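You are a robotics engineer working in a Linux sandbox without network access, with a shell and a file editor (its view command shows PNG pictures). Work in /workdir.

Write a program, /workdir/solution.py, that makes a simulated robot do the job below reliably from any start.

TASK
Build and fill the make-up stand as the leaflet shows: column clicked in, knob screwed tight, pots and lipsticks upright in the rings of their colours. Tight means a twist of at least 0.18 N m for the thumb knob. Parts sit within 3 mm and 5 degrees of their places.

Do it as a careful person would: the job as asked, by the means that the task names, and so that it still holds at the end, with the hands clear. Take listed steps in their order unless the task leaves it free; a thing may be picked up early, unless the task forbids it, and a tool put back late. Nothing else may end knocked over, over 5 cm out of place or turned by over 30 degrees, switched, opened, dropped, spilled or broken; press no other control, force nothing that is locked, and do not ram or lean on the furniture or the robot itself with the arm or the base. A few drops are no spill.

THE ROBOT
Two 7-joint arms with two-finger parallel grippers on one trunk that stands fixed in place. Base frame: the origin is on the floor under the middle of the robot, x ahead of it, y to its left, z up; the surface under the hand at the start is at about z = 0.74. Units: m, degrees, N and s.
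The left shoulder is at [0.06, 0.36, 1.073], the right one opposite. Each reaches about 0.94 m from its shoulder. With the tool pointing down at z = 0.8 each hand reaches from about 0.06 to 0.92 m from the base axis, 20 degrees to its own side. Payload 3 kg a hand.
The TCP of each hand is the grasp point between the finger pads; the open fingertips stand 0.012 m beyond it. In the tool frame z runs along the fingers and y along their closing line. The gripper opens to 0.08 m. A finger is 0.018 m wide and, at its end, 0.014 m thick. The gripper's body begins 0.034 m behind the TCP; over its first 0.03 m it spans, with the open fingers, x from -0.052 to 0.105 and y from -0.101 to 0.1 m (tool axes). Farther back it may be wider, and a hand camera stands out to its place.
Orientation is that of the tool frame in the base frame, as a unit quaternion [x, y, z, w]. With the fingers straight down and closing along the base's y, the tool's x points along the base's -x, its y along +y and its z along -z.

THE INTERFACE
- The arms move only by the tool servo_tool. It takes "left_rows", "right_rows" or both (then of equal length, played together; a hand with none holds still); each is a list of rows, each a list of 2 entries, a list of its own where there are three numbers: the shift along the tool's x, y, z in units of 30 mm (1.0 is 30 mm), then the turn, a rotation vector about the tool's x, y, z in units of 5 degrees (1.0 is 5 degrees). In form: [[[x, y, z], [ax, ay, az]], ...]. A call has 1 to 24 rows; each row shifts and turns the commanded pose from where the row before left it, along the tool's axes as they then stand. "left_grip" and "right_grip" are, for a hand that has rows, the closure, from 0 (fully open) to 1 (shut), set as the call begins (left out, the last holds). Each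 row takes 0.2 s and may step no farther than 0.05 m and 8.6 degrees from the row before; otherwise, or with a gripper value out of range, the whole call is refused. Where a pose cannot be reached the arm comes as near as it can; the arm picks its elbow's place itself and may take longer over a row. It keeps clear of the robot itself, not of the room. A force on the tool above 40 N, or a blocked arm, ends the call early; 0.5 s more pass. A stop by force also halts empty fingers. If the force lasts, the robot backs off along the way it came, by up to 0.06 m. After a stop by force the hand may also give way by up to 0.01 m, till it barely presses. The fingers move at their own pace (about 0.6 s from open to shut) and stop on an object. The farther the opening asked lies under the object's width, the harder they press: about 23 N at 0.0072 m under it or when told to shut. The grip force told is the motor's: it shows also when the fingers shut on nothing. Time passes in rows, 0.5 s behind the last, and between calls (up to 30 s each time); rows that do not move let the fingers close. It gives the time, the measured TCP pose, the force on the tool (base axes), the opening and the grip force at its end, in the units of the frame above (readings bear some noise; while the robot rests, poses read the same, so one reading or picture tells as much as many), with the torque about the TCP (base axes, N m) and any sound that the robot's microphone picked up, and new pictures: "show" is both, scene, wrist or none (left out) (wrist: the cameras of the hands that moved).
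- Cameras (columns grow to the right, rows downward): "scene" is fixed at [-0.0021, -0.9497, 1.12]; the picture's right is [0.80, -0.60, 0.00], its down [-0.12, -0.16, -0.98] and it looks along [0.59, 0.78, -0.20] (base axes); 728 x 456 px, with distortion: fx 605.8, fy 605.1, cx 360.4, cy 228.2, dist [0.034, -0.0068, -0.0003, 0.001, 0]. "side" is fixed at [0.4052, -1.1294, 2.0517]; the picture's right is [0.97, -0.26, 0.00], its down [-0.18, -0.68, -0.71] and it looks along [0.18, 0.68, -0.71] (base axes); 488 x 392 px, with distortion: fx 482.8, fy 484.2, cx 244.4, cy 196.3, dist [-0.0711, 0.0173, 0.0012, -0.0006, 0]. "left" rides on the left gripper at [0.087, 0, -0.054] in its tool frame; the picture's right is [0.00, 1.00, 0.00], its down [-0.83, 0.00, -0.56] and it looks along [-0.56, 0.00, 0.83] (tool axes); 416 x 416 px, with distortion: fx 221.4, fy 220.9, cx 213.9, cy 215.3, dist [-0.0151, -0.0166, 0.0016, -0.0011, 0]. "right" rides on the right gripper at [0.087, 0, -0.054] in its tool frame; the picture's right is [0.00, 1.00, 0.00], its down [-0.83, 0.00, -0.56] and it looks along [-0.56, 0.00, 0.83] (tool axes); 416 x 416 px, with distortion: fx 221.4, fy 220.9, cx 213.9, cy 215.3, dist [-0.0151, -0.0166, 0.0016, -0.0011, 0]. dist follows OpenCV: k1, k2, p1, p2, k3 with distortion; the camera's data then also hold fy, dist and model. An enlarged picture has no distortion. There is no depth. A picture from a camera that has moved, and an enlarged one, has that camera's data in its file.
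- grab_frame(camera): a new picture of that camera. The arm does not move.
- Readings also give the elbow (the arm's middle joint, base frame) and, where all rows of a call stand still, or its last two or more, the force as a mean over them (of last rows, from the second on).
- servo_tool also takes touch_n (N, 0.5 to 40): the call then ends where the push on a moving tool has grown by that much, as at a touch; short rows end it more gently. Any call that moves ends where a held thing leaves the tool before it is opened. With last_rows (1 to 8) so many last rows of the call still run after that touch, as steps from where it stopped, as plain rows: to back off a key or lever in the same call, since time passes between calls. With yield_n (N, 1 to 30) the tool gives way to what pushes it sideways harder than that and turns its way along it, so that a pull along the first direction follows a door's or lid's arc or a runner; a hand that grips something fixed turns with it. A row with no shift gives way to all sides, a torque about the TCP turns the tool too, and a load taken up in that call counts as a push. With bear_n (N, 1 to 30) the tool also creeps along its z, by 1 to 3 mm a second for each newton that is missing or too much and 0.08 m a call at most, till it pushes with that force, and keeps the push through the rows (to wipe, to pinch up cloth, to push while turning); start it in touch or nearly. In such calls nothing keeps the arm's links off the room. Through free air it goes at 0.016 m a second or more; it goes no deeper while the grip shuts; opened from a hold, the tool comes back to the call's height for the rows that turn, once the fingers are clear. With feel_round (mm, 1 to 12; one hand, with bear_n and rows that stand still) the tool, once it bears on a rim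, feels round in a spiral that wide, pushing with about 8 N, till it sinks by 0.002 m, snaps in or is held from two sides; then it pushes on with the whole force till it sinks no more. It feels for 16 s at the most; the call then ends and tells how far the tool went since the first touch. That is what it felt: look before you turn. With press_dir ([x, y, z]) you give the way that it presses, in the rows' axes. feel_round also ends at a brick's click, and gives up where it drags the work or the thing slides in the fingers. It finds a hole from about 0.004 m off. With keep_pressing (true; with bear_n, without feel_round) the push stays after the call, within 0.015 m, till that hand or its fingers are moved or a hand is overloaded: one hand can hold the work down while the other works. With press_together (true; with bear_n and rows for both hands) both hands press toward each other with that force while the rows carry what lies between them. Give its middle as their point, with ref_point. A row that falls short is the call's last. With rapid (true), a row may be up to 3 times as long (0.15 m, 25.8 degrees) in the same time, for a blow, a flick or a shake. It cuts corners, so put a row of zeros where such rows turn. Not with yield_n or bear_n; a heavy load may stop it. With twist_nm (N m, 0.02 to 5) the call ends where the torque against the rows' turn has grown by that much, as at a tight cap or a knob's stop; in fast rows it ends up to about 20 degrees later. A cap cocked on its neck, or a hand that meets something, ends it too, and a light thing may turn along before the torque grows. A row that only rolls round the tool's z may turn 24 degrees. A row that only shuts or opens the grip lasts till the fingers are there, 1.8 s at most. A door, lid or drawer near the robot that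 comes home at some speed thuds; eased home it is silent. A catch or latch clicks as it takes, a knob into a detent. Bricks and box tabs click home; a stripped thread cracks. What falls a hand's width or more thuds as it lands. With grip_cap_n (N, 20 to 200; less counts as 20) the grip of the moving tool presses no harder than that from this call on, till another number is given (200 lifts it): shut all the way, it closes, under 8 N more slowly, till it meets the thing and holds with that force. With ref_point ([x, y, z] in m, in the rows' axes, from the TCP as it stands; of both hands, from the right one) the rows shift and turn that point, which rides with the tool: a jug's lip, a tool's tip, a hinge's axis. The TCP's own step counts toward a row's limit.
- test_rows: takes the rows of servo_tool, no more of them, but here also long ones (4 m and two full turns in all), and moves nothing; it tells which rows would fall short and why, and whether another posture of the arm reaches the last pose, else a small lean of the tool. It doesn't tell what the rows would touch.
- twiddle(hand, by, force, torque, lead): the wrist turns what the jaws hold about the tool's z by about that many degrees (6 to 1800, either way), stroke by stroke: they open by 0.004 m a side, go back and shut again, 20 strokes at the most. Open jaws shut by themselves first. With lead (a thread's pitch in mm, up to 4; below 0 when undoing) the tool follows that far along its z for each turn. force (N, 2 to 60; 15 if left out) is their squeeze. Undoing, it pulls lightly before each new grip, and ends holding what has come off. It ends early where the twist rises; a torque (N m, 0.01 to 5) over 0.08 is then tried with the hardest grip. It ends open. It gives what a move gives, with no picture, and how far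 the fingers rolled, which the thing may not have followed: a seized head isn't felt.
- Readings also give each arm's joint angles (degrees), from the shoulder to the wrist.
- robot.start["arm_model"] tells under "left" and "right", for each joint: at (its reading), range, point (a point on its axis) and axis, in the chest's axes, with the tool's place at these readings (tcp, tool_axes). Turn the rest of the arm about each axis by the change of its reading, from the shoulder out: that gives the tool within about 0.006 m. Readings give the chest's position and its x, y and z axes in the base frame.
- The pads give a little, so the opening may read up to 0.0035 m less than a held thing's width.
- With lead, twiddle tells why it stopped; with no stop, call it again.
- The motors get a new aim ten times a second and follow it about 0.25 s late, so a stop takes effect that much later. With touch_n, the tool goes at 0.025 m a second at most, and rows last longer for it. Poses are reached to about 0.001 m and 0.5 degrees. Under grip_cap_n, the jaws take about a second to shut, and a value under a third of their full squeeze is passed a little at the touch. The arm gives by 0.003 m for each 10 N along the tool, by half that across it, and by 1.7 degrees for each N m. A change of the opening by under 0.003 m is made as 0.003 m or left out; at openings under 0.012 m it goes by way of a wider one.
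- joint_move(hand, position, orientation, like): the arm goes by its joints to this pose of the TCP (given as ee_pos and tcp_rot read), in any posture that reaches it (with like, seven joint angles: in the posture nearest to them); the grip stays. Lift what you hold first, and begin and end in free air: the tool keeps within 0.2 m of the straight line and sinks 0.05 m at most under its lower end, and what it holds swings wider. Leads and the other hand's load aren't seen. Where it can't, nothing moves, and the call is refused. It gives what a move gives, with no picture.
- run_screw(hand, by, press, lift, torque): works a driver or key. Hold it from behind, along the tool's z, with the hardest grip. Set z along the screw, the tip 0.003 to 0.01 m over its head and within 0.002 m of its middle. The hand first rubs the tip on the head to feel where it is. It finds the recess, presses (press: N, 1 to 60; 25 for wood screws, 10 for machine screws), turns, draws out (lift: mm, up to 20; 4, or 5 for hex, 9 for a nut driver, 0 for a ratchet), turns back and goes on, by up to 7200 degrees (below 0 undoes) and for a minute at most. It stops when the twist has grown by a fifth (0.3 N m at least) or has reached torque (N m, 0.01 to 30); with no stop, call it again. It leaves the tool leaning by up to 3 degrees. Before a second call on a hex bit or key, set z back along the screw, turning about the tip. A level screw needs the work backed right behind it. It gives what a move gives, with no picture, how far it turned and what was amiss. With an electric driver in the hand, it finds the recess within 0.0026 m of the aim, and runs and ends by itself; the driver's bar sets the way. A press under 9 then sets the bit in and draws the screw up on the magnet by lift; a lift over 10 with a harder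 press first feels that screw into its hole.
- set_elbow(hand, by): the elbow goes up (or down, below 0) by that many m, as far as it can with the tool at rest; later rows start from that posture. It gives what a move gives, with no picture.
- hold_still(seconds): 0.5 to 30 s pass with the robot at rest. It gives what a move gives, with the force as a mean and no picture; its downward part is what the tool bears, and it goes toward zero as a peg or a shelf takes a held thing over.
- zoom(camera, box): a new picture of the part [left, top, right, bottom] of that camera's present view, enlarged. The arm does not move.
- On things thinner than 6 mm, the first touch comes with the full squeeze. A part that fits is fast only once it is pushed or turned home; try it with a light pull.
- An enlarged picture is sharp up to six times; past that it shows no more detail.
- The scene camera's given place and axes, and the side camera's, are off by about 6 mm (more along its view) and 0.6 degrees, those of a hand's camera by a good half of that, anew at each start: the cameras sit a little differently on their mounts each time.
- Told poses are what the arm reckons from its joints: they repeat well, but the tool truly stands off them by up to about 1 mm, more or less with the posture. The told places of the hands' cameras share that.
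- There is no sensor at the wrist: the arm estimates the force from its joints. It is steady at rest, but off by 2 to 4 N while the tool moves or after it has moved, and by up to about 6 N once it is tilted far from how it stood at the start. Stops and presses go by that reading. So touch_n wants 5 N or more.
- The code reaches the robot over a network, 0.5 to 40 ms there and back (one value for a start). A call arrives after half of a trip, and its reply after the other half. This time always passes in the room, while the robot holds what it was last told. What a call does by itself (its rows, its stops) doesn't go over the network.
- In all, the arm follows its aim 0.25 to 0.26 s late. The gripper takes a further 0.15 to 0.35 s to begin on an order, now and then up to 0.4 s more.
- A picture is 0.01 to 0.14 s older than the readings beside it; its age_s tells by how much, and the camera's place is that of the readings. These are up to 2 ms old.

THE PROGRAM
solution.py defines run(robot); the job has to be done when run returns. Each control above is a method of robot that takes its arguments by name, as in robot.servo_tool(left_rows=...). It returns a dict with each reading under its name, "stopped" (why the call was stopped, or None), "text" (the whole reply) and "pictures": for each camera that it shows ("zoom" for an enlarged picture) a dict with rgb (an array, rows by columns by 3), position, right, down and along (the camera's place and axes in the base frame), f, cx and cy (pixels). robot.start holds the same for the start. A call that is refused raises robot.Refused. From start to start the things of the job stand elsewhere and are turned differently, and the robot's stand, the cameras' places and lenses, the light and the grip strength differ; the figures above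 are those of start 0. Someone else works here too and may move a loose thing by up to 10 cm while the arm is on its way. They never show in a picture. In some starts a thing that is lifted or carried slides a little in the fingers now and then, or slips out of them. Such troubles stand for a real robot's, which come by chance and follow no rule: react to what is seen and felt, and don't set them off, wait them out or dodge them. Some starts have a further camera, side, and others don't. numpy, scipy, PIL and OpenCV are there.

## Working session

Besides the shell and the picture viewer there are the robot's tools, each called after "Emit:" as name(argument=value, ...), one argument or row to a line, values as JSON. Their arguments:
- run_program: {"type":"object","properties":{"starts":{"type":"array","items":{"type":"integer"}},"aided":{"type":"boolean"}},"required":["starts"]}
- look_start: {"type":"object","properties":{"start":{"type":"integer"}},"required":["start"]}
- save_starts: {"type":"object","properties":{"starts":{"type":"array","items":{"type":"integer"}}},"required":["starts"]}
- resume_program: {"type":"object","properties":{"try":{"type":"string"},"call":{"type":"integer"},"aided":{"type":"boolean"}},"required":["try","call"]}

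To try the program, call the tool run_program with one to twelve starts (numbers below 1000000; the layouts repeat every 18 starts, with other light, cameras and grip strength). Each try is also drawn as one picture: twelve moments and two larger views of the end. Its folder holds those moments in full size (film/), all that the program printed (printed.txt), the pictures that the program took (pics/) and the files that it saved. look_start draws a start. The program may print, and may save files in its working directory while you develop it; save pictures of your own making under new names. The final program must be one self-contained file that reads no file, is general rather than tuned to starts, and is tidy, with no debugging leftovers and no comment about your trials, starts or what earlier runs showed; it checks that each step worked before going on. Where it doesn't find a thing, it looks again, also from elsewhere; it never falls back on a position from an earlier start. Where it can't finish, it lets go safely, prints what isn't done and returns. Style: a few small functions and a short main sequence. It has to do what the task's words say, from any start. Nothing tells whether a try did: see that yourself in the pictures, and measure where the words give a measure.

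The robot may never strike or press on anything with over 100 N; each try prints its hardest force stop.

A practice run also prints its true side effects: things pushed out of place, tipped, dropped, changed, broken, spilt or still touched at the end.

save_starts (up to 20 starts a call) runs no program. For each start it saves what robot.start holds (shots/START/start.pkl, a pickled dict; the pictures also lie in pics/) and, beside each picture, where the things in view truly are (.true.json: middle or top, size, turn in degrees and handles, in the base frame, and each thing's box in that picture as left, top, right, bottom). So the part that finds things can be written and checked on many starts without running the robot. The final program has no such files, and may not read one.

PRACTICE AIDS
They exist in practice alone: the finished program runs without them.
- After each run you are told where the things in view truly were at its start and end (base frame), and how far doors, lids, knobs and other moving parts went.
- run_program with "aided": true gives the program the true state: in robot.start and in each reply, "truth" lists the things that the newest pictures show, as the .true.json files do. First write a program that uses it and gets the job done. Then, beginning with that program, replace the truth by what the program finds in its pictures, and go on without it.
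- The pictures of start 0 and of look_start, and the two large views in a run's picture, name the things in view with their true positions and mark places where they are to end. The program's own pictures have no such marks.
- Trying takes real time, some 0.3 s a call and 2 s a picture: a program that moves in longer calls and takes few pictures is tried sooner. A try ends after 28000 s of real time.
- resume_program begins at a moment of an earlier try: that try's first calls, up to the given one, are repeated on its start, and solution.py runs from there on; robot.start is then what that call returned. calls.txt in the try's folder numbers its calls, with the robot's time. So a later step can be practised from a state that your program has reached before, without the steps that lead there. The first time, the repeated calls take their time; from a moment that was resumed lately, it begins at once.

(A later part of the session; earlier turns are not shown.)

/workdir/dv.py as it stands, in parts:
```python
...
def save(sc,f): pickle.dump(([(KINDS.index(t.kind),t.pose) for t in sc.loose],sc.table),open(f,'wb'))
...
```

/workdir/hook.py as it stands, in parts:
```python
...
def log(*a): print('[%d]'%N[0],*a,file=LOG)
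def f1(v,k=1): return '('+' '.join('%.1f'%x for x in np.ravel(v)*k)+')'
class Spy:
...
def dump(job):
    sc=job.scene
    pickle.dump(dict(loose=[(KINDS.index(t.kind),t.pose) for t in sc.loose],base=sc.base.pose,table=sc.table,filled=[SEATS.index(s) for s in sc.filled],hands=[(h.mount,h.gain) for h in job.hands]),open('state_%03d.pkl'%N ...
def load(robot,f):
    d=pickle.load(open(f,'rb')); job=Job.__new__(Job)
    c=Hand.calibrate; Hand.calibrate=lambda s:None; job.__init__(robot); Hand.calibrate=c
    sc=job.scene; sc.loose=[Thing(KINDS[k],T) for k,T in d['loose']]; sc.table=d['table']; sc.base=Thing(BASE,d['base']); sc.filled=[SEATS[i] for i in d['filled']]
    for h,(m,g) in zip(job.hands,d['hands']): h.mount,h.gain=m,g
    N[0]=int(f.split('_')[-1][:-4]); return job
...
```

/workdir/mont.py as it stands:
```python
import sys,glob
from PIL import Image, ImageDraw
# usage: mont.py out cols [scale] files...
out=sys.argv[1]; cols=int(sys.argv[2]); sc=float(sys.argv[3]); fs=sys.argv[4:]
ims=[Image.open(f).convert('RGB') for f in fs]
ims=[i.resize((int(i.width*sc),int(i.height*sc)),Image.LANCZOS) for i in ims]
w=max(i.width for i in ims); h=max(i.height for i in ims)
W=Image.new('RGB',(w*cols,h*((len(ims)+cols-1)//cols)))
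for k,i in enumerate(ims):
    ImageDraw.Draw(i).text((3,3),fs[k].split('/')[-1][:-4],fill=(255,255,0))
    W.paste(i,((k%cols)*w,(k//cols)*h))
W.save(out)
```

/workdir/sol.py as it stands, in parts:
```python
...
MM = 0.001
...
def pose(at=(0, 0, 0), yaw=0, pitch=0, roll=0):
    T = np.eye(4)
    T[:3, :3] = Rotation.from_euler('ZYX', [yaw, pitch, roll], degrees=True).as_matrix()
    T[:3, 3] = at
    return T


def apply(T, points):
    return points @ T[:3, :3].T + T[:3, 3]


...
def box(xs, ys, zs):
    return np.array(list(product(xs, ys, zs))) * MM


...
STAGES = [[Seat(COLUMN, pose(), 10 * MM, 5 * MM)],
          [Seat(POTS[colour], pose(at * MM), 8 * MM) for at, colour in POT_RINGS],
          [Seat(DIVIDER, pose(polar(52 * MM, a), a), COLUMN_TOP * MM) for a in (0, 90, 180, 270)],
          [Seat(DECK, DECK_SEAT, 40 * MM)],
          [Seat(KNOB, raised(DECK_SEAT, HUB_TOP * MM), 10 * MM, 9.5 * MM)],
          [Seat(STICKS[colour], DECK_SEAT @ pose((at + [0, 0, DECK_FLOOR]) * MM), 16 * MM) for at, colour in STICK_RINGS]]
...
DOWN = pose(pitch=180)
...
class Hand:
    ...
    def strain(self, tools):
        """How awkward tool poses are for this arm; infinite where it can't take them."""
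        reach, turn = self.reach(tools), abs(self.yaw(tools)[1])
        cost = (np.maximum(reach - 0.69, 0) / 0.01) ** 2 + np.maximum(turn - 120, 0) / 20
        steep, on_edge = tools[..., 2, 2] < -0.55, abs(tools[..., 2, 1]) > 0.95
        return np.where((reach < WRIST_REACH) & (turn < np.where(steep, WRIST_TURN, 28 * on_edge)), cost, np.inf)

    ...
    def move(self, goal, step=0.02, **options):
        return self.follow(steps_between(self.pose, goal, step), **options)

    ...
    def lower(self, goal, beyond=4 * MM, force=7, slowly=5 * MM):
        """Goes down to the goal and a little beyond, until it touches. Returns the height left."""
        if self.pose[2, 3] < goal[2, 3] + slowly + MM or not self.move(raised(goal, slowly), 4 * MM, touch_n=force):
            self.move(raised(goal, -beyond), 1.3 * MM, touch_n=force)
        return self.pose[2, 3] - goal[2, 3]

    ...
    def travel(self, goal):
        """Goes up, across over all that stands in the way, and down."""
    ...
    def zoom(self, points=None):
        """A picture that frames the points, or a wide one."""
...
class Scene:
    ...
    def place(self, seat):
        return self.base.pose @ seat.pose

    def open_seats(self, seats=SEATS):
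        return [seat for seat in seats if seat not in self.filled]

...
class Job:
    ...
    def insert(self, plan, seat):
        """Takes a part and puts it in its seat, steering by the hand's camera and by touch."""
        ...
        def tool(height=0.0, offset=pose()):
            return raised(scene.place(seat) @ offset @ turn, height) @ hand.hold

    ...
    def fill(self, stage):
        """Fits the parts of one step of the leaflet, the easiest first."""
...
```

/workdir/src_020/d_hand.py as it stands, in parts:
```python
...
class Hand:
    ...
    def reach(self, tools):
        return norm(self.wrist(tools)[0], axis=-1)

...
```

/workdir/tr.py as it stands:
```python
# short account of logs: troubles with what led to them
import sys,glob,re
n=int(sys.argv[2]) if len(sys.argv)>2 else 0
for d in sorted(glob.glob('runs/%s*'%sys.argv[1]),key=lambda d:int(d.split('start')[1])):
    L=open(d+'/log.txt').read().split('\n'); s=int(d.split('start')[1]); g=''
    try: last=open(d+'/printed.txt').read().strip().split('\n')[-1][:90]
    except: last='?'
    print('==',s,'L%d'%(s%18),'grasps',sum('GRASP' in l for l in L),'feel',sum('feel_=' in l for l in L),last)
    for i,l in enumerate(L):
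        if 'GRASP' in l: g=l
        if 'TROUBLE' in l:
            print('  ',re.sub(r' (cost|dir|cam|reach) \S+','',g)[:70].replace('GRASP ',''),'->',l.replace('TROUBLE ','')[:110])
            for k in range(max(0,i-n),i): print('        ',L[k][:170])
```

```bash
cd /workdir && python3 tr.py 020 | cut -c1-190
```

```text
== 127 L1 grasps 15 feel 0 Not done: divider, divider, deck, knob, red lipstick, purple lipstick, orange lipstick, re
   [76] column left tilt 40 at (805.3 167.4 759.3) -> [79] the left hand did not get there elbow y 0.413
   [128] green pot right tilt 0 at (762.3 -272.8 776.7) -> [137] the green pot has slipped out of the fingers elbow y 0.413
   [263] divider left tilt 0 at (596.7 387.6 810.0) -> [271] the divider has slipped out of the fingers elbow y 0.413
   [323] divider left tilt 15 at (601.8 332.7 809.6) -> [359] the divider is not where it was elbow y 0.425
   [384] divider right tilt 3 at (617.3 -35.7 833.3) -> [414] the divider is not in its seat elbow y 0.425
   [438] divider right tilt 15 at (597.6 -264.8 803.3) -> [445] the fingers missed the divider elbow y 0.425
   [438] divider right tilt 15 at (597.6 -264.8 803.3) -> [472] the right hand did not get there elbow y 0.425
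   [438] divider right tilt 15 at (597.6 -264.8 803.3) -> [501] the divider is not where it was elbow y 0.425
   [438] divider right tilt 15 at (597.6 -264.8 803.3) -> [529] the right hand did not get there elbow y 0.425
   [438] divider right tilt 15 at (597.6 -264.8 803.3) -> [554] the divider is not to be seen elbow y 0.425
   [574] divider left tilt 2 at (701.9 2.7 832.1) -> [609] the divider has shifted in the fingers elbow y 0.425
   [574] divider left tilt 2 at (701.9 2.7 832.1) -> [638] the right hand did not get there elbow y 0.425
== 129 L3 grasps 30 feel 2 The stand is built and filled.
   [23] base left tilt 0 at (619.3 132.5 780.8) -> [35] the stand is not where it was elbow y 0.389
   [112] column left tilt 40 at (674.7 192.6 759.3) -> [115] the column is not where it was elbow y 0.402
   [250] green pot right tilt 40 at (920.6 -145.7 774.7) -> [253] the right hand did not get there elbow y 0.502
   [378] divider left tilt 0 at (603.4 487.9 810.2) -> [418] the stand is not where it was elbow y 0.502
   [444] divider left tilt 15 at (600.0 371.4 810.3) -> [538] the divider does not go in elbow y 0.502
   [564] divider left tilt 28 at (650.8 369.1 810.6) -> [658] the divider does not go in elbow y 0.502
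   [684] divider left tilt 0 at (598.4 370.5 809.3) -> [778] the divider does not go in elbow y 0.502
   [833] divider left tilt 0 at (681.2 487.6 810.5) -> [867] the divider has shifted in the fingers elbow y 0.502
   [893] divider left tilt 0 at (648.1 486.7 810.3) -> [946] the divider does not go in elbow y 0.502
== 130 L4 grasps 19 feel 17 Not done: deck, knob, red lipstick, purple lipstick, orange lipstick, red lipstick, purple
   [50] column left tilt 40 at (786.4 236.4 759.3) -> [53] the left hand did not get there elbow y 0.386
   [73] column left tilt 40 at (782.2 219.1 758.3) -> [78] something is in the way to the column elbow y 0.446
   [156] green pot right tilt 0 at (804.2 -159.1 777.4) -> [166] the green pot has slipped out of the fingers elbow y 0.446
   [191] green pot right tilt 30 at (923.5 -221.6 774.5) -> [197] something is in the way to the green pot elbow y 0.483
   [251] divider left tilt 0 at (601.0 449.6 810.4) -> [344] the divider does not go in elbow y 0.483
   [370] divider left tilt 15 at (604.6 507.7 809.8) -> [443] the divider does not go in elbow y 0.483
   [525] divider left tilt 0 at (629.0 502.4 809.2) -> [617] the divider does not go in elbow y 0.483
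   [644] divider left tilt 28 at (684.4 497.3 810.5) -> [711] the divider does not go in elbow y 0.483
   [737] divider left tilt 0 at (629.1 383.7 809.3) -> [767] the divider is not in its seat elbow y 0.483
   [819] deck left tilt 0 at (774.2 506.1 773.2) -> [831] the stand is not where it was elbow y 0.483
   [857] deck left tilt 0 at (774.3 506.6 772.7) -> [922] the deck does not go in elbow y 0.483
   [948] deck left tilt 0 at (776.1 505.1 773.3) -> [994] the stand is not where it was elbow y 0.483
== 132 L6 grasps 2 feel 0 Not done: column, pink pot, green pot, pink pot, green pot, divider, divider, divider, div
   [36] column left tilt 25 at (908.6 219.5 768.8) -> [43] the fingers missed the column elbow y 0.384
   [36] column left tilt 25 at (908.6 219.5 768.8) -> [66] the column is out of reach elbow y 0.384
   [36] column left tilt 25 at (908.6 219.5 768.8) -> [86] the column is out of reach elbow y 0.384
   [36] column left tilt 25 at (908.6 219.5 768.8) -> [106] the column is out of reach elbow y 0.408
   [36] column left tilt 25 at (908.6 219.5 768.8) -> [126] the column is out of reach elbow y 0.423
   [36] column left tilt 25 at (908.6 219.5 768.8) -> [146] the column is out of reach elbow y 0.423
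   [36] column left tilt 25 at (908.6 219.5 768.8) -> [166] the column is out of reach elbow y 0.464
   [36] column left tilt 25 at (908.6 219.5 768.8) -> [186] the column is out of reach elbow y 0.464
   [36] column left tilt 25 at (908.6 219.5 768.8) -> [206] the column is out of reach elbow y 0.464
   [36] column left tilt 25 at (908.6 219.5 768.8) -> [226] the column is out of reach elbow y 0.464
   [36] column left tilt 25 at (908.6 219.5 768.8) -> [246] the column is out of reach elbow y 0.464
   [36] column left tilt 25 at (908.6 219.5 768.8) -> [266] the column is out of reach elbow y 0.464
== 133 L7 grasps 24 feel 0 The stand is built and filled.
   [50] column left tilt 40 at (785.3 172.6 759.3) -> [54] the column is not where it was elbow y 0.385
   [103] green pot right tilt 0 at (791.0 -199.0 777.0) -> [112] the fingers missed the green pot elbow y 0.393
   [312] divider left tilt 0 at (679.9 350.2 809.3) -> [405] the divider does not go in elbow y 0.393
   [462] divider left tilt 0 at (681.0 351.7 808.3) -> [465] the divider is not where it was elbow y 0.393
   [640] purple lipstick right tilt 0 at (557.1 -266.2 799.6) -> [643] the purple lipstick is not where it was elbow y 0.393
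== 135 L9 grasps 19 feel 14 Not done: divider, divider, divider, deck, knob, red lipstick, purple lipstick, orange lip
   [210] green pot right tilt 30 at (740.8 -178.8 781.3) -> [218] the green pot has slipped out of the fingers elbow y 0.475
   [265] pink pot right tilt 30 at (831.9 -237.2 776.7) -> [330] the stand is not where it was elbow y 0.475
   [354] green pot right tilt 30 at (833.2 4.3 769.2) -> [405] the stand is not where it was elbow y 0.475
   [434] divider left tilt 0 at (623.8 368.1 806.7) -> [513] the divider does not go in elbow y 0.475
   [539] divider left tilt 15 at (624.8 424.4 811.1) -> [590] the divider does not go in elbow y 0.475
   [616] divider left tilt 0 at (624.3 482.1 810.1) -> [707] the divider does not go in elbow y 0.491
   [733] divider left tilt 28 at (681.2 422.3 810.8) -> [827] the divider does not go in elbow y 0.491
   [854] divider left tilt 0 at (656.2 424.3 810.3) -> [881] the divider has shifted in the fingers elbow y 0.491
   [938] divider left tilt 15 at (672.1 369.4 809.9) -> [990] the divider does not go in elbow y 0.491
   [1046] divider left tilt 0 at (608.2 491.8 811.0) -> [1128] the divider does not go in elbow y 0.491
   [1153] divider left tilt 15 at (664.7 489.6 810.4) -> [1162] the divider sits badly in the hand elbow y 0.491
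   [1187] divider left tilt 28 at (660.5 481.1 812.4) -> [1190] the divider is not where it was elbow y 0.491
== 136 L10 grasps 31 feel 3 Not done: purple lipstick.
   [50] column left tilt 40 at (694.7 172.6 759.3) -> [53] the left hand did not get there elbow y 0.388
   [185] green pot right tilt 40 at (927.1 -171.3 777.5) -> [189] the right hand did not get there elbow y 0.409
   [226] green pot right tilt 30 at (838.2 -41.8 774.3) -> [229] the right hand did not get there elbow y 0.409
   [522] red lipstick right tilt 0 at (644.7 -356.7 807.1) -> [532] the right hand did not get there elbow y 0.409
   [584] orange lipstick right tilt 0 at (741.4 -245.0 807.3) -> [595] the right hand did not get there elbow y 0.409
   [622] purple lipstick right tilt 0 at (582.1 -341.0 800.1) -> [632] the right hand did not get there elbow y 0.409
   [659] red lipstick right tilt 15 at (647.0 -356.5 807.1) -> [669] the right hand did not get there elbow y 0.409
   [746] orange lipstick right tilt 0 at (730.6 -205.5 815.2) -> [757] the right hand did not get there elbow y 0.409
   [785] purple lipstick right tilt 15 at (580.9 -340.9 800.0) -> [795] the right hand did not get there elbow y 0.409
   [822] orange lipstick right tilt 15 at (731.0 -203.3 807.7) -> [832] the right hand did not get there elbow y 0.409
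   [859] orange lipstick right tilt 15 at (730.9 -204.6 807.6) -> [885] the purple lipstick is not to be seen elbow y 0.409
   [906] purple lipstick right tilt 0 at (580.1 -340.8 808.0) -> [916] the right hand did not get there elbow y 0.409
== 138 L12 grasps 15 feel 0 Not done: column, pink pot, green pot, pink pot, green pot, divider, divider, divider, div
   [23] base left tilt 0 at (624.6 -34.1 780.3) -> [35] the stand is not where it was elbow y 0.384
   [99] column left tilt 40 at (573.9 165.5 757.0) -> [108] the column sits badly in the hand elbow y 0.432
   [134] column left tilt 40 at (568.7 163.6 761.7) -> [138] the column is not where it was elbow y 0.432
   [161] column left tilt 40 at (568.5 162.1 760.0) -> [171] the column sits badly in the hand elbow y 0.432
   [197] column left tilt 50 at (577.6 -247.8 830.0) -> [201] the column is not where it was elbow y 0.436
   [225] column left tilt 40 at (568.0 167.0 759.7) -> [229] the column is not where it was elbow y 0.436
   [252] column left tilt 40 at (566.5 163.5 760.3) -> [258] something is in the way to the column elbow y 0.436
   [281] column right tilt 50 at (793.1 -375.2 838.4) -> [284] the column is not where it was elbow y 0.436
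   [308] column left tilt 40 at (569.5 166.0 759.7) -> [312] the column is not where it was elbow y 0.436
   [335] column left tilt 50 at (578.1 205.5 829.2) -> [338] the column is not where it was elbow y 0.436
   [361] column left tilt 50 at (579.4 226.5 832.3) -> [364] the column is not where it was elbow y 0.436
   [387] column left tilt 40 at (568.4 159.8 760.7) -> [391] the column is not where it was elbow y 0.436
== 140 L14 grasps 6 feel 0 
== 143 L17 grasps 27 feel 0 Not done: divider, divider, deck, knob, red lipstick, purple lipstick, orange lipstick, re
   [141] pink pot right tilt 45 at (731.6 -412.9 761.0) -> [144] the pink pot is not where it was elbow y 0.386
   [242] divider left tilt 0 at (657.5 457.1 810.1) -> [333] the divider has shifted in the fingers elbow y 0.476
   [390] divider left tilt 15 at (654.2 519.3 810.2) -> [401] the stand is not where it was elbow y 0.495
   [456] divider left tilt 0 at (654.3 518.2 810.5) -> [542] the divider does not go in elbow y 0.510
   [568] divider left tilt 24 at (642.2 -63.4 832.1) -> [661] the divider does not go in elbow y 0.510
   [687] divider left tilt 1 at (656.5 -45.7 828.8) -> [778] the divider does not go in elbow y 0.510
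   [817] divider right tilt 90 at (516.0 181.2 742.0) -> [871] the divider does not go in elbow y 0.510
   [928] divider left tilt 15 at (659.6 478.3 763.9) -> [936] the fingers missed the divider elbow y 0.510
   [959] divider left tilt 0 at (696.3 453.0 761.4) -> [962] the divider is not where it was elbow y 0.510
   [985] divider left tilt 0 at (541.9 211.7 755.1) -> [992] the fingers missed the divider elbow y 0.510
   [1030] divider right tilt 90 at (514.0 161.2 742.0) -> [1099] the divider does not go in elbow y 0.510
   [1143] divider right tilt 90 at (478.0 131.2 742.0) -> [1147] the divider is not where it was elbow y 0.510
```

```bash
cd /workdir && ls src_018; grep -n "def " src_018/*.py | sed -n '60,140p'; sed -n '/def insert/,/def confirm/p' src_018/e_*.py | head -80
```

```text
a_geometry.py
b_parts.py
c_vision.py
d_hand.py
e_scene.py
f_job.py
src_018/d_hand.py:179:    def set_width(self, width):
src_018/d_hand.py:182:    def route(self, goal, height):
src_018/d_hand.py:190:    def travel(self, goal, height=TRAVEL):
src_018/d_hand.py:198:    def park(self):
src_018/d_hand.py:203:    def zoom(self, points=None):
src_018/d_hand.py:214:    def look(self, points=None):
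src_018/d_hand.py:219:    def calibrate(self):
src_018/d_hand.py:228:    def survey(self):
src_018/e_scene.py:4:def surface(kind):
src_018/e_scene.py:16:def overlaps(thing, others):
src_018/e_scene.py:26:def clearance(tools, width, cloud):
src_018/e_scene.py:43:def grips_of(kind):
src_018/e_scene.py:49:def best_place(hand, places, hold, opening, cloud):
src_018/e_scene.py:73:    def __init__(self):
src_018/e_scene.py:76:    def things(self, but=None):
src_018/e_scene.py:79:    def cloud(self, but=None, near=None):
src_018/e_scene.py:83:    def floor(self, thing):
src_018/e_scene.py:92:    def find(self, survey, kind, count):
src_018/e_scene.py:106:    def place(self, seat):
src_018/e_scene.py:109:    def marks(self):
src_018/e_scene.py:113:    def move_stand(self, change):
src_018/e_scene.py:117:    def fit_stand(self, views, search=6 * MM):
src_018/e_scene.py:123:    def find_stand(self, survey):
src_018/e_scene.py:135:    def room(self, but):
src_018/e_scene.py:143:    def pickups(self, hands, thing, rough=False):
src_018/e_scene.py:153:    def landing(self, plan, hold):
src_018/e_scene.py:158:    def complete(self, pickups, goal):
src_018/e_scene.py:170:    def free_places(self, thing):
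src_018/e_scene.py:183:    def staging(self, hands, thing, goal):
src_018/f_job.py:7:    def __init__(self, robot):
src_018/f_job.py:14:    def use(self, hand):
src_018/f_job.py:20:    def survey(self):
src_018/f_job.py:31:    def measure(self, hand, thing):
src_018/f_job.py:37:    def measure_stand(self, hand):
src_018/f_job.py:43:    def measure_load(self, hand, turns=(0,)):
src_018/f_job.py:57:    def grasp(self, plan):
src_018/f_job.py:73:    def take(self, plan):
src_018/f_job.py:84:    def draw_base(self):
src_018/f_job.py:106:    def nudge(self, thing):
src_018/f_job.py:124:    def restage(self, thing, seat):
src_018/f_job.py:137:    def insert(self, plan, seat):
src_018/f_job.py:141:        def tool(height=0.0):
src_018/f_job.py:168:    def confirm(self, hand, thing, seat):
src_018/f_job.py:182:    def fill(self, stage):
src_018/f_job.py:202:def run(robot):
```

```bash
cd /workdir && sed -n '/^\[312\] GRASP/,/^\[405\] TROUBLE/p' runs/020_start133/log.txt | cut -c1-150; sed -n '/^\[79\]/p;/^\[7[6-9]\]/p' runs/020_start127/log.txt | cut -c1-400; sed -n '76,80p' runs/020_start127/calls.txt | cut -c1-400
```

```text
[312] GRASP divider left cost 0.7 tilt 0 dir 65 cam -171 reach 0.535 at (679.9 350.2 809.3)
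[315] fit divider m0.92 (-0.3 0.7 0.4) (-0.0 -0.0 -0.1) at (706.2 355.2 746.7) 
[318] lower 0.3 (-0.6 0.3) Fz 4
[321] held divider m0.87 (-0.3 -0.0 8.3) (0.1 -1.9 0.3)  #3 (m0 0.76)
[324] fit base m0.69 (2.9 -0.6 1.4) (-0.0 0.0 -0.5) at (657.1 -4.0 759.2) 
[328] held divider m0.80 (-0.2 0.1 -3.1) (0.1 -2.9 -0.4)  #1 (m0 0.73)
[329] fit base m0.72 (-0.4 0.1 -0.3) (-0.0 0.0 0.1) at (656.7 -3.8 758.9) 
[333] lower -0.8 (-0.6 0.0) Fz 2
[334] held divider m0.77 (0.0 -0.0 -0.6) (-0.1 0.6 -0.1)  
[336] lower -1.2 (-0.3 -0.0) Fz 2
[338] lower 14.5 (0.8 -0.4) Fz 1
[340] lower 19.7 (-0.0 0.3) Fz 0
[342] lower 17.9 (0.5 0.6) Fz 3
[344] lower 16.6 (-0.2 -0.7) Fz 2
[346] lower 16.9 (0.4 0.6) Fz 4
[347] lower 16.9 (0.4 0.6) Fz 3
[348] held divider m0.75 (0.1 -0.0 6.7) (-0.0 2.4 0.0)  #2 (m0 0.71)
[353] fit base m0.73 (0.0 0.9 -0.3) (-0.0 -0.0 0.4) at (656.7 -2.9 758.7) 
[357] held divider m0.88 (0.5 -0.0 -4.6) (-0.0 -4.2 0.0)  #1 (m0 0.70)
[358] fit base m0.76 (-0.1 -0.1 -0.0) (-0.0 0.0 0.0) at (656.6 -3.0 758.6) 
[362] lower 0.1 (0.1 0.1) Fz 2
[363] held divider m0.79 (-0.2 -0.0 -0.5) (-0.0 0.7 -0.1)  
[365] lower 1.0 (-0.3 0.2) Fz 3
[367] lower 14.3 (0.6 0.0) Fz 3
[369] lower 22.8 (0.2 -0.5) Fz 2
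[371] lower 16.7 (0.7 0.5) Fz 1
[373] lower 20.6 (-0.2 -0.5) Fz 2
[375] lower 22.6 (0.2 0.7) Fz 1
[376] lower 16.3 (0.5 0.6) Fz 2
[377] held divider m0.74 (-0.1 -0.0 -0.0) (-0.0 -0.1 0.0)  
[382] fit base m0.71 (-0.6 0.7 0.1) (-0.0 0.0 0.3) at (656.0 -2.3 758.7) 
[386] held divider m0.86 (-0.2 0.0 -0.3) (-0.0 0.5 0.0)  
[387] fit base m0.69 (-0.3 0.2 -0.4) (-0.0 0.0 0.3) at (655.7 -2.0 758.3) 
[389] lower 0.3 (0.6 -0.2) Fz 2
[390] held divider m0.85 (-0.2 -0.0 -0.5) (0.0 0.4 -0.0)  
[392] lower -1.0 (-0.4 0.0) Fz 2
[394] lower 14.8 (0.5 -0.4) Fz 2
[396] lower 20.5 (0.3 -0.3) Fz 1
[398] lower 22.3 (0.2 -0.2) Fz 0
[400] lower 22.6 (0.2 -0.3) Fz 1
[402] lower 17.3 (0.4 0.1) Fz 2
[403] lower 17.2 (0.3 0.1) Fz 2
[404] held divider m0.77 (0.0 -0.0 -0.1) (-0.0 0.0 -0.1)  
[405] TROUBLE the divider does not go in elbow y 0.393
[76] GRASP column left cost 3.0 tilt 40 dir 20 cam 20 reach 0.648 at (805.3 167.4 759.3)
[79] TROUBLE the left hand did not get there elbow y 0.413
[79] TROUBLE the left hand did not get there elbow y 0.413
76 163.6 s servo_tool
77 165.2 s servo_tool
78 169.9 s servo_tool
79 171.2 s servo_tool
80 172.3 s servo_tool
```

```bash
cd /workdir && sed -n '137,182p' src_018/f_job.py; for s in 109 110 111 112 114 115 118 120 122 123; do echo == $s; awk '/GRASP divider/{p=1} /GRASP (deck|knob)/{p=0} p' runs/018_start$s/log.txt | grep -E "GRASP|lower|feel_|TROUBLE" | cut -c1-120 | sed -E 's/cost.*//; s/servo.*feel_=4/FEEL/' | tr '\n' '|' | cut -c1-900; echo; done
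```

```text
    def insert(self, plan, seat):
        """Takes a part and puts it in its seat, steering by the hand's camera and by touch."""
        turn, hand, scene = self.take(plan), plan.hand, self.scene

        def tool(height=0.0):
            return raised(scene.place(seat) @ turn, height) @ hand.hold

        for attempt in range(3):
            past = pose((-0.08 if seat.kind is DECK else 0, 0, 0))
            (hand.settle if attempt else hand.travel)(tool(seat.depth + 0.03) @ past)
            self.measure_stand(hand)
            hand.settle(tool(seat.depth + 8 * MM))
            self.measure_load(hand)
            if seat.kind is not DECK:
                self.measure_stand(hand)
            hand.settle(tool(seat.depth + 2 * MM))
            if hand.sink(tool(seat.play - 2 * MM)):
                break
            self.measure_load(hand)
            if hand.pose[2, 3] < tool(seat.play)[2, 3]:
                break
            hand.lift(tool(seat.depth + 0.03)[2, 3] - hand.pose[2, 3])
        else:
            raise Trouble(f'the {seat.kind.name} does not go in')
        if seat.kind is COLUMN:
            hand.click()
        if seat.kind is KNOB:
            hand.screw(tool()[2, 3])
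        hand.release()
        self.confirm(hand, plan.thing, seat)

    def confirm(self, hand, thing, seat):
        """Checks from above that a part sits in its seat, and counts it as built in."""
        scene = self.scene
        thing.pose = scene.place(seat)
        view = self.measure_stand(hand)
        thing.pose = scene.place(seat)
        match = fit([thing], [view], 2, 1, scene.things(), 5 * MM)
        if match < SEEN or norm(thing.pose[:3, 3] - scene.place(seat)[:3, 3]) > 4 * MM:
            raise Trouble(f'the {seat.kind.name} is not in its seat')
        thing.pose = scene.place(seat)
        scene.loose.remove(thing)
        scene.built.append(thing)
        self.open.remove(seat)

    def fill(self, stage):
== 109
[337] GRASP divider left |[344] lower 0.0 (-0.1 -0.7) Fz 1|[358] lower 17.1 (-0.3 0.4) Fz 0|[359]    FEEL (699.0 -1.6 821.8) F (-0.8 0.2 -1.1) w3.4 it sank and bears again, or is held from two |[360] lower -0.4 (0.4 -0.1) Fz -2|[363] GRASP divider left |[369] lower -0.1 (-0.1 -0.0) Fz -1|[384] lower 0.7 (0.5 -0.0) Fz 0|[387] GRASP divider left |[394] lower -0.1 (0.2 -0.3) Fz 0|[409] lower 21.5 (0.2 0.4) Fz -0|[410]    FEEL (602.1 46.8 837.8) F (-1.3 -4.4 7.9) w3.6  the left tool went since the first touch: [-|[411] lower 16.9 (1.7 -1.5) Fz -0|[412]    FEEL (603.9 42.4 835.5) F (8.3 0.5 6.7) w3.6  the left tool went since the first touch: [-0.|[413] lower 15.4 (-0.2 0.4) Fz 1|[414]    FEEL (602.3 46.6 834.8) F (1.3 -2.1 7.4) w3.6  the left tool went since the first touch: [-0|[429] lower 19.8 (0.3 0.7) Fz -1|[430]    FEEL (608.6 35.6 836.0) F (2.0 -0.3 8.4) w3.6  the left tool went since 

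== 110
[167] GRASP divider left |[175] lower -0.0 (0.2 0.1) Fz -0|[189] lower 17.4 (-0.5 0.9) Fz -1|[190]    FEEL (674.0 -25.6 822.3) F (3.5 0.7 -0.2) w3.4 it sank and bears again, or is held from two |[191] lower 0.5 (0.3 -0.1) Fz 0|[194] GRASP divider left |[200] lower -0.7 (-0.1 -0.9) Fz -0|[212] lower 18.1 (-0.5 -0.2) Fz 0|[213]    FEEL (687.9 40.8 821.8) F (-0.8 -0.9 0.3) w3.4 it sank and bears again, or is held from two |[214] lower -0.2 (0.0 -0.1) Fz -0|[217] GRASP divider left |[223] lower -0.2 (0.0 0.6) Fz -0|[237] lower 0.8 (0.7 0.1) Fz -1|[240] GRASP divider left |[247] lower 0.1 (-0.3 -0.0) Fz -1|[261] lower 17.4 (0.5 0.4) Fz -2|[262]    FEEL (603.6 70.4 821.8) F (-0.3 -0.8 0.4) w3.4 it sank and bears again, or is held from two |[263] lower 0.8 (0.1 -0.1) Fz -0|

== 111

== 112
[274] GRASP divider left |[282] lower -0.0 (-0.0 -0.6) Fz 1|[297] lower -0.7 (0.0 -0.1) Fz 1|[300] GRASP divider left |[306] lower 0.2 (0.1 -0.3) Fz 2|[321] lower 0.2 (0.8 0.3) Fz 2|[324] GRASP divider left |[331] lower -0.1 (-1.3 0.2) Fz 2|[347] lower 1.7 (0.7 -0.5) Fz 2|[350] GRASP divider left |[357] lower 0.6 (-0.1 -0.1) Fz 1|[371] lower 18.4 (-0.2 -0.6) Fz -0|[372]    FEEL (670.6 112.4 821.2) F (-2.0 -0.3 -0.8) w3.5 it sank and bears again, or is held from tw|[373] lower 0.0 (-0.1 0.1) Fz -1|

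== 114
[201] GRASP divider left |[208] lower -0.4 (0.2 0.4) Fz 1|[222] lower 18.9 (0.9 0.1) Fz 1|[223]    FEEL (684.9 27.7 835.7) F (-3.9 -0.3 8.2) w3.4  the left tool went since the first touch: [-|[224] lower 13.8 (-0.5 0.5) Fz 4|[225]    FEEL (688.3 27.5 835.6) F (-4.4 2.0 6.8) w3.4  the left tool went since the first touch: [0.|[226] lower 13.6 (-0.4 0.1) Fz 3|[227]    FEEL (690.9 26.5 835.0) F (-5.4 4.0 5.9) w3.4  the left tool went since the first touch: [0.|[243] lower 4.4 (0.1 -0.5) Fz -0|[244]    FEEL (683.2 29.9 830.3) F (-1.6 -2.7 9.2) w3.4  the left tool went since the first touch: [-|[245] lower 2.2 (0.1 0.2) Fz -1|[246]    FEEL (676.6 29.9 829.8) F (0.4 0.3 5.3) w3.4  the left tool went since the first touch: [-0.|[247] lower 1.7 (-0.1 0.3) Fz -1|[250] GRASP divider left |[256] lower -0.0 (0.5 -0.5) Fz 1|[272] lower 0.2 (-0.9 -0.6) Fz 1|[275] GRASP divider left |[282] lower -0.2 (

== 115
[229] GRASP divider left |[236] lower -1.1 (-0.0 0.1) Fz 3|[249] lower 20.0 (0.6 -0.0) Fz 2|[250]    FEEL (692.2 23.0 820.5) F (-1.1 1.2 2.8) w4.0 it sank and bears again, or is held from two s|[251] lower 0.3 (0.1 -0.2) Fz 2|[254] GRASP divider left |[260] lower -0.1 (-1.0 0.2) Fz 1|[275] lower 0.5 (0.8 -0.4) Fz 3|[278] GRASP divider left |[285] lower 0.2 (0.2 -0.3) Fz 2|[300] lower -0.5 (-0.1 -0.3) Fz 2|[303] GRASP divider left |[309] lower 0.5 (0.1 0.1) Fz 2|[311] TROUBLE the divider has slipped out of the fingers|[333] GRASP divider left |[339] lower 0.1 (0.2 0.4) Fz 2|[340] TROUBLE the fingers missed the divider|[362] GRASP divider left |[369] lower 0.1 (-0.1 0.1) Fz 3|[370] TROUBLE the fingers missed the divider|[392] GRASP divider right |[398] lower -0.3 (-0.2 0.3) Fz 2|[399] TROUBLE the fingers missed the divider|

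== 118

== 120

== 122
[168] GRASP divider left |[175] lower -0.7 (0.2 -0.2) Fz 1|[190] lower 1.5 (1.3 2.1) Fz 0|[193] GRASP divider left |[199] lower -0.3 (-0.2 -0.1) Fz -0|[213] lower 17.7 (-0.9 0.4) Fz -2|[214]    FEEL (668.2 89.4 820.9) F (9.8 -2.0 5.5) w3.6  the left tool went since the first touch: [-0|[215] lower 0.1 (0.1 0.0) Fz -0|[218] GRASP divider left |[224] lower 0.0 (0.7 0.3) Fz -1|[238] lower 19.9 (-0.6 -0.6) Fz -1|[239]    FEEL (649.0 153.1 846.1) F (-0.3 0.2 -0.2) w3.0 it sank and bears again, or is held from two|[240] lower 12.6 (0.1 -0.1) Fz 0|[241]    FEEL (647.6 153.5 846.2) F (-0.5 -0.7 1.3) w3.0 it sank and bears again, or is held from two|[242] lower 12.3 (0.0 0.6) Fz -0|[243]    FEEL (643.7 151.2 842.0) F (-0.7 0.4 0.7) w3.0 it sank and bears again, or is held from two |[258] lower 19.3 (-0.2 -0.0) Fz -1|[259]    FEEL (643.5 151.4 841.4) F (2.8 6.3 6.1) w3.3  the left tool went since 

== 123
[200] GRASP divider left |[207] lower 0.5 (-0.2 -0.1) Fz 1|[221] lower -0.2 (0.2 0.2) Fz 6|[224] GRASP divider left |[231] lower 0.3 (-0.7 0.2) Fz -1|[243] lower 17.9 (-0.2 0.3) Fz -0|[244]    FEEL (674.7 -14.1 823.5) F (0.5 1.6 0.9) w3.5 it sank and bears again, or is held from two s|[245] lower 0.4 (0.2 -0.1) Fz 1|[248] GRASP divider left |[254] lower 0.1 (0.4 0.3) Fz 1|[268] lower 19.7 (-0.3 0.3) Fz -0|[269]    FEEL (670.9 53.7 822.7) F (-1.4 0.1 0.7) w3.5 it sank and bears again, or is held from two s|[270] lower 0.4 (0.0 0.0) Fz -0|[273] GRASP divider left |[279] lower 0.9 (0.8 0.3) Fz -0|[295] lower 1.1 (0.3 -0.1) Fz -1|
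```

```bash
cd /workdir && ls runs/020_start133/ | grep -E "fit_(3[2-9]|40).*jpg"; python3 mont.py v/a.png 3 0.6 runs/020_start133/fit_321_divider.jpg runs/020_start133/fit_329_base.jpg runs/020_start133/fit_334_divider.jpg runs/020_start133/fit_348_divider.jpg runs/020_start133/fit_377_divider.jpg runs/020_start133/fit_404_divider.jpg
```

```text
fit_321_divider.jpg
fit_324_base.jpg
fit_328_divider.jpg
fit_329_base.jpg
fit_334_divider.jpg
fit_348_divider.jpg
fit_353_base.jpg
fit_357_divider.jpg
fit_358_base.jpg
fit_363_divider.jpg
fit_377_divider.jpg
fit_382_base.jpg
fit_386_divider.jpg
fit_387_base.jpg
fit_390_divider.jpg
fit_404_divider.jpg
```

View /workdir/v/a.png

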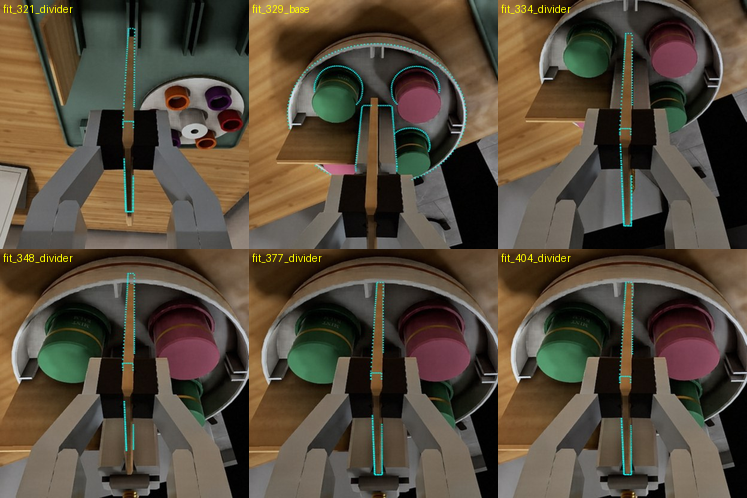

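```bash
cd /workdir && python3 - <<'E'
import pickle,numpy as np,cv2
from PIL import Image
ims=[]
for n in ('329_base','334_divider','348_divider','404_divider'):
    d=pickle.load(open(f'runs/020_start133/fit_{n}.pkl','rb')); im=(d['rgb'].astype('f4')*255/200*1.3).clip(0,255).astype('u1'); print(im.shape,d['f'])
    ims.append(cv2.resize(im[0:200,110:310],None,fx=2.5,fy=2.5,interpolation=cv2.INTER_CUBIC))
Image.fromarray(np.vstack([np.hstack(ims[:2]),np.hstack(ims[2:])])).save('v/a.png')
E
```

```text
(416, 416, 3) 391.0
(416, 416, 3) 376.4
(416, 416, 3) 376.1
(416, 416, 3) 377.7
```

View /workdir/v/a.png

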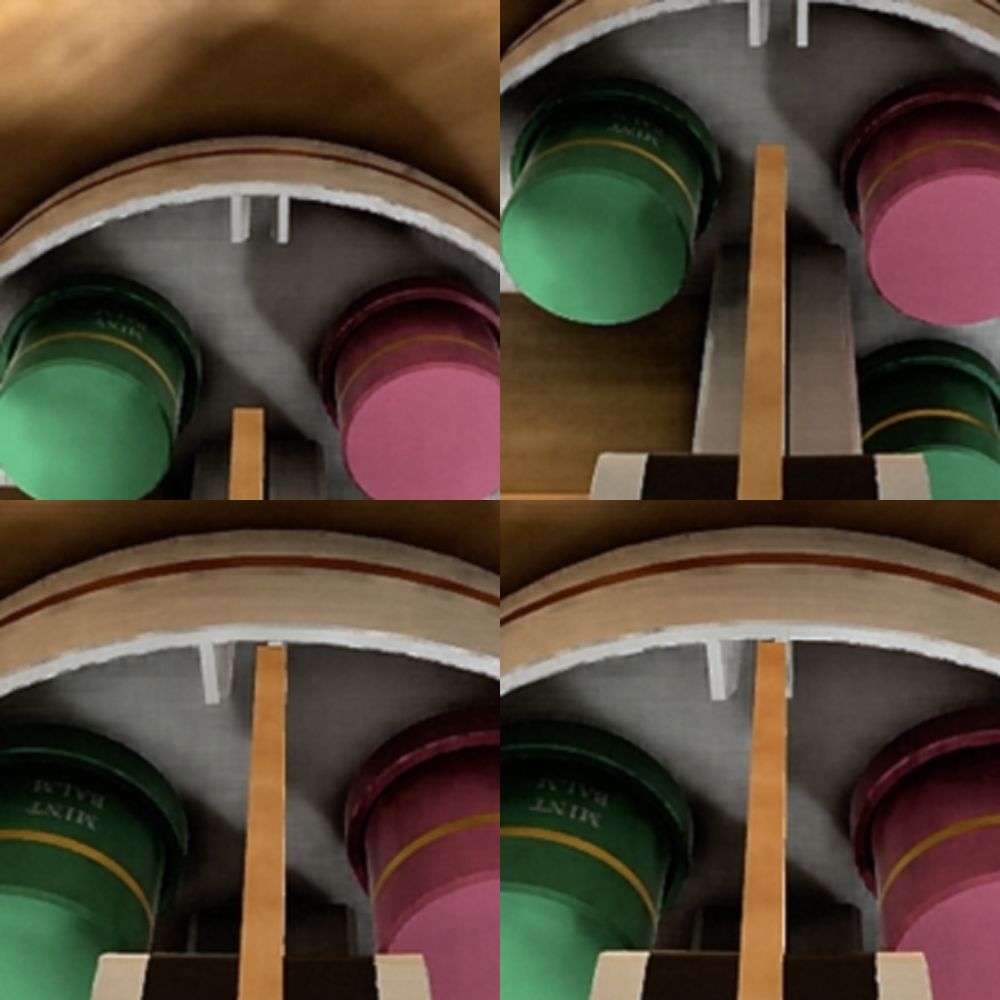

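```bash
cd /workdir && for s in 127 129 130 133 135 136 143; do echo == $s; awk '/GRASP divider/{p=1} /GRASP (deck|knob|pink|green)/{p=0} p' runs/020_start$s/log.txt | grep -E "GRASP|lower|held|TROUBLE" | python3 -c "
import sys,re
o=''
for l in sys.stdin:
    if 'GRASP' in l: o+='\n'+re.sub(r'divider | cost \S+| dir \S+| reach.*','',l.strip())+': '
    elif 'lower' in l: o+=l.split()[2].split('.')[0]+' '
    elif 'held' in l:
        v=re.findall(r'-?\d+\.\d+',l); o+='h(%s,%s) '%(round(float(v[3])),round(float(v[5])))
    else: o+='T '
print('\n'.join(x[:190] for x in o.split('\n')[1:6]))"; done; cat truth.py | head -30
```

```text
== 127
[231] GRASP left tilt 0 cam -176: -0 h(11,4) h(-4,-4) -0 h(-2,0) 0 7 -0 
[263] GRASP left tilt 0 cam -176: 0 h(0,1) T 
[294] GRASP left tilt 15 cam -174: 0 h(0,0) h(1,-1) 0 h(0,0) 12 11 0 
[323] GRASP left tilt 15 cam -174: 0 h(0,0) h(4,2) -0 h(0,0) 50 5 5 h(9,-2) T 
[384] GRASP right tilt 3 cam -121: -0 h(14,3) h(11,4) -0 h(0,2) 0 -3 -1 T 
== 129
[316] GRASP left tilt 0 cam 178: -0 h(6,1) h(-4,-2) -0 h(0,0) -0 0 0 
[348] GRASP left tilt 0 cam 178: 0 h(12,1) h(0,-4) 0 h(-1,0) 4 10 -0 
[378] GRASP left tilt 0 cam 178: 0 h(11,2) h(0,1) 0 h(0,1) 49 26 24 24 24 24 24 h(11,-2) T -4 
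[444] GRASP left tilt 15 cam 178: -0 h(1,0) h(5,1) 1 h(0,1) 0 17 20 12 14 16 16 h(-1,-1) h(-1,1) 0 h(-2,1) 0 20 23 20 22 21 20 h(0,2) h(3,1) -0 h(0,0) 0 22 19 17 19 19 19 h(0,1) T -2 
[564] GRASP left tilt 28 cam 178: -0 h(2,3) h(1,-1) 0 h(0,0) 0 13 24 23 23 21 14 h(0,-1) h(1,-1) -0 h(0,0) -0 21 20 24 23 19 19 h(0,0) h(0,-2) -0 h(0,0) 0 15 15 23 23 22 19 h(0,-1) T -0 
== 130
[222] GRASP left tilt 0 cam 175: 0 h(11,1) h(-3,-2) 0 h(0,1) -0 -1 -2 
[251] GRASP left tilt 0 cam 175: -1 h(11,2) h(-7,-2) -0 h(-1,-1) 0 17 18 13 17 18 18 h(-1,-1) h(3,-1) -0 h(-1,0) 0 22 24 23 24 22 17 h(2,-2) h(-1,1) 0 h(-1,1) 1 14 20 24 24 13 13 h(-2,-1) T 
[370] GRASP left tilt 15 cam 175: -0 h(4,1) h(-1,1) 0 h(-1,2) 52 7 8 h(-2,-2) h(-2,-2) 0 h(-2,-2) 42 27 27 27 27 27 24 h(-1,-2) h(-2,-3) 0 h(-1,-4) h(-1,-3) T 10 
[468] GRASP left tilt 0 cam 175: -0 h(11,2) h(-6,-2) 0 h(-3,-1) 0 17 21 23 16 21 18 h(-1,-1) h(0,1) 1 h(0,0) 0 1 0 
[525] GRASP left tilt 0 cam 175: 0 h(6,0) h(-7,-2) -1 h(1,-1) 25 20 17 24 21 24 17 h(0,0) h(0,0) -0 h(0,0) -0 13 24 15 20 23 17 h(0,0) h(0,0) -1 h(0,0) -0 23 15 23 21 19 19 h(0,0) T 2 
== 133
[233] GRASP left tilt 0 cam -171: -0 h(4,0) h(3,0) 0 h(-4,-2) h(0,0) h(0,0) 0 h(0,0) -0 -1 -1 
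[278] GRASP left tilt 0 cam -171: 0 h(12,2) h(-5,-2) 0 h(-1,0) 51 12 23 -3 -3 
[312] GRASP left tilt 0 cam -171: 0 h(8,-2) h(-3,-3) -0 h(-1,1) -1 14 19 17 16 16 16 h(7,2) h(-5,-4) 0 h(0,1) 1 14 22 16 20 22 16 h(0,0) h(0,0) 0 h(0,0) -1 14 20 22 22 17 17 h(0,0) T 0 
[432] GRASP left tilt 15 cam -171: 0 h(5,-1) h(0,1) 0 h(0,0) 0 -1 -1 
[462] GRASP left tilt 0 cam -172: T 
== 135
[434] GRASP left tilt 0 cam 179: -0 h(0,3) h(0,2) 4 h(-1,3) h(1,3) 0 h(1,2) 49 25 28 27 25 25 25 h(-3,0) h(-1,-1) 0 h(-1,-2) 45 38 38 38 38 39 37 h(-1,0) T -4 
[539] GRASP left tilt 15 cam 178: -0 h(5,2) h(0,1) 4 h(0,0) h(0,0) 4 h(0,0) h(0,0) 4 h(0,0) T -3 
[616] GRASP left tilt 0 cam 178: -0 h(10,2) h(0,2) -0 h(0,1) 49 24 24 25 24 25 24 h(6,0) h(2,1) 0 h(6,-3) 22 22 23 21 23 22 21 h(-1,1) h(0,-2) -0 h(0,-2) 36 32 33 34 33 33 33 h(13,0) T -4 
[733] GRASP left tilt 28 cam 178: 0 h(1,4) h(1,-4) 0 h(1,-2) 0 20 23 24 18 22 20 h(0,-1) h(0,-1) 0 h(0,-1) -0 22 14 23 19 19 19 h(0,-2) h(0,0) 0 h(0,0) -0 13 22 23 25 19 18 h(0,-2) T -2 
[854] GRASP left tilt 0 cam 179: -0 h(0,1) h(0,0) 0 h(6,7) -0 10 10 T -1 
== 136
[273] GRASP left tilt 0 cam 180: -0 h(14,1) h(0,0) -0 h(0,0) -0 1 1 
[304] GRASP left tilt 0 cam 180: -0 h(0,-1) h(0,-1) -0 h(0,0) -0 6 1 
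[334] GRASP left tilt 0 cam 180: -0 h(9,0) h(-1,-2) -1 h(0,0) 1 11 4 h(-3,-2) h(3,-2) -1 h(-1,1) 4 9 0 
[385] GRASP left tilt 0 cam -180: -0 h(0,2) h(0,0) 0 h(0,0) -0 13 23 16 13 17 17 h(-1,-1) h(2,3) -0 h(-1,1) 0 -1 -1 
== 143
[209] GRASP left tilt 0 cam -177: 0 h(-2,2) h(1,1) -0 h(3,2) 2 -1 -1 
[242] GRASP left tilt 0 cam -175: 0 h(11,3) h(0,2) -0 h(0,2) 41 14 23 22 24 16 15 h(0,1) h(13,0) -0 h(0,-1) 15 16 16 18 16 18 17 h(-2,2) h(0,1) -0 h(0,1) 24 35 25 25 24 25 23 T -4 
[359] GRASP left tilt 15 cam -177: -0 h(0,2) h(1,1) 0 h(2,9) 49 -4 -6 
[390] GRASP left tilt 15 cam -176: 0 h(1,3) T -0 
[427] GRASP right tilt 1 cam 148: -0 h(6,0) h(-1,0) 0 h(0,2) 0 0 0 
import json,numpy as np
def things(i):
    T={}
    for c in ['scene','left','right','side']:
        try:
            for t in json.load(open(f'/workdir/shots/{i}/pics/000_{c}.true.json'))['things']: T[(t['name'],tuple(t['centre']))]=t
        except FileNotFoundError: pass
    return list(T.values())
```

```bash
cd /workdir && cat > solution.py <<'E'
import sys; sys.path.insert(0,'/workdir')
import hook, sol, pickle
from sol import *
from PIL import Image
def run(robot):
    R=hook.Spy(robot); job=hook.load(R,'/workdir/runs/020_start133/state_312.pkl'); sc=job.scene; L=job.hands[0]
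    cams={c:R.grab_frame(camera=c)['pictures'][c] for c in ['scene']}
    try: cams['side']=R.grab_frame(camera='side')['pictures']['side']
    except Exception as e: print(e)
    def far(tag,P,half=60):
        for c,p in cams.items():
            v=P-np.array(p['position']); u=np.array([v@p['right'],v@p['down']])/(v@p['along'])*p['f']+[p['cx'],p['cy']]
            z=R.zoom(camera=c,box=[u[0]-half,u[1]-half*.75,u[0]+half,u[1]+half*.75])['pictures']['zoom']; Image.fromarray(z['rgb']).save(f'x_{tag}_{c}.png')
    def near(tag,h,P):
        z=h.zoom(P); Image.fromarray(z['rgb']).save(f'x_{tag}_w.png'); pickle.dump(dict(z=z,cam=h.pose@h.mount,tool=h.pose,base=sc.base.pose),open(f'x_{tag}_w.pkl','wb'))
    def slot(self,hand,seat,tool):
        S=sc.place(seat); G=apply(S,box((34,44),(-6,6),(10,22))); mid=apply(S,np.array([0,0,.045]))
        def both(tag):
            far(tag,mid); near(tag,hand,G); hook.log('PIC',tag,hook.f1(hand.pose[:3,3]-(S@turn@nominal)[:3,3],1000))
        turn=inv(S)@tool()@inv(hand.hold); nominal=self.grip.hold; hand.hold=nominal
        both('a')
        hand.lower(tool(60*MM),0,6); both('b')
        hand.lower(tool(24*MM),0,6); both('c')
        hand.lower(tool(0),2*MM,6,.1); both('d')
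        snug = pose((-52 * MM, 0, 0), 0) @ pose((9 * MM, 0, 0), pitch=1.5) @ pose((40 * MM, 0, 0))
        hand.move(tool(26*MM),1.5*MM); hand.move(tool(26*MM,snug),1.5*MM); both('e')
        hand.lower(tool(0,snug),2*MM,6,.1); both('f')
        raise SystemExit
    Job.slot=slot
    seat=sc.open_seats(STAGES[2])[0]; S=sc.place(seat)
    for k,seat in enumerate(sc.open_seats(STAGES[2])):
        S=sc.place(seat)
        for j,(yaw,x) in enumerate(((0,40),(180,25),(90,38),(-90,38))):
            T=S@pose((x*MM,0,.13),yaw)@DOWN
            if np.isfinite(L.strain(T)):
                L.travel(T); near(f'g{k}{j}',L,apply(S,box((34,44),(-6,6),(10,22)))); near(f'v{k}{j}',L,apply(S,box((-44,-34),(-6,6),(80,86))))
    try: job.fill(STAGES[2])
    except SystemExit: pass
E
```

```text
(no output)
```

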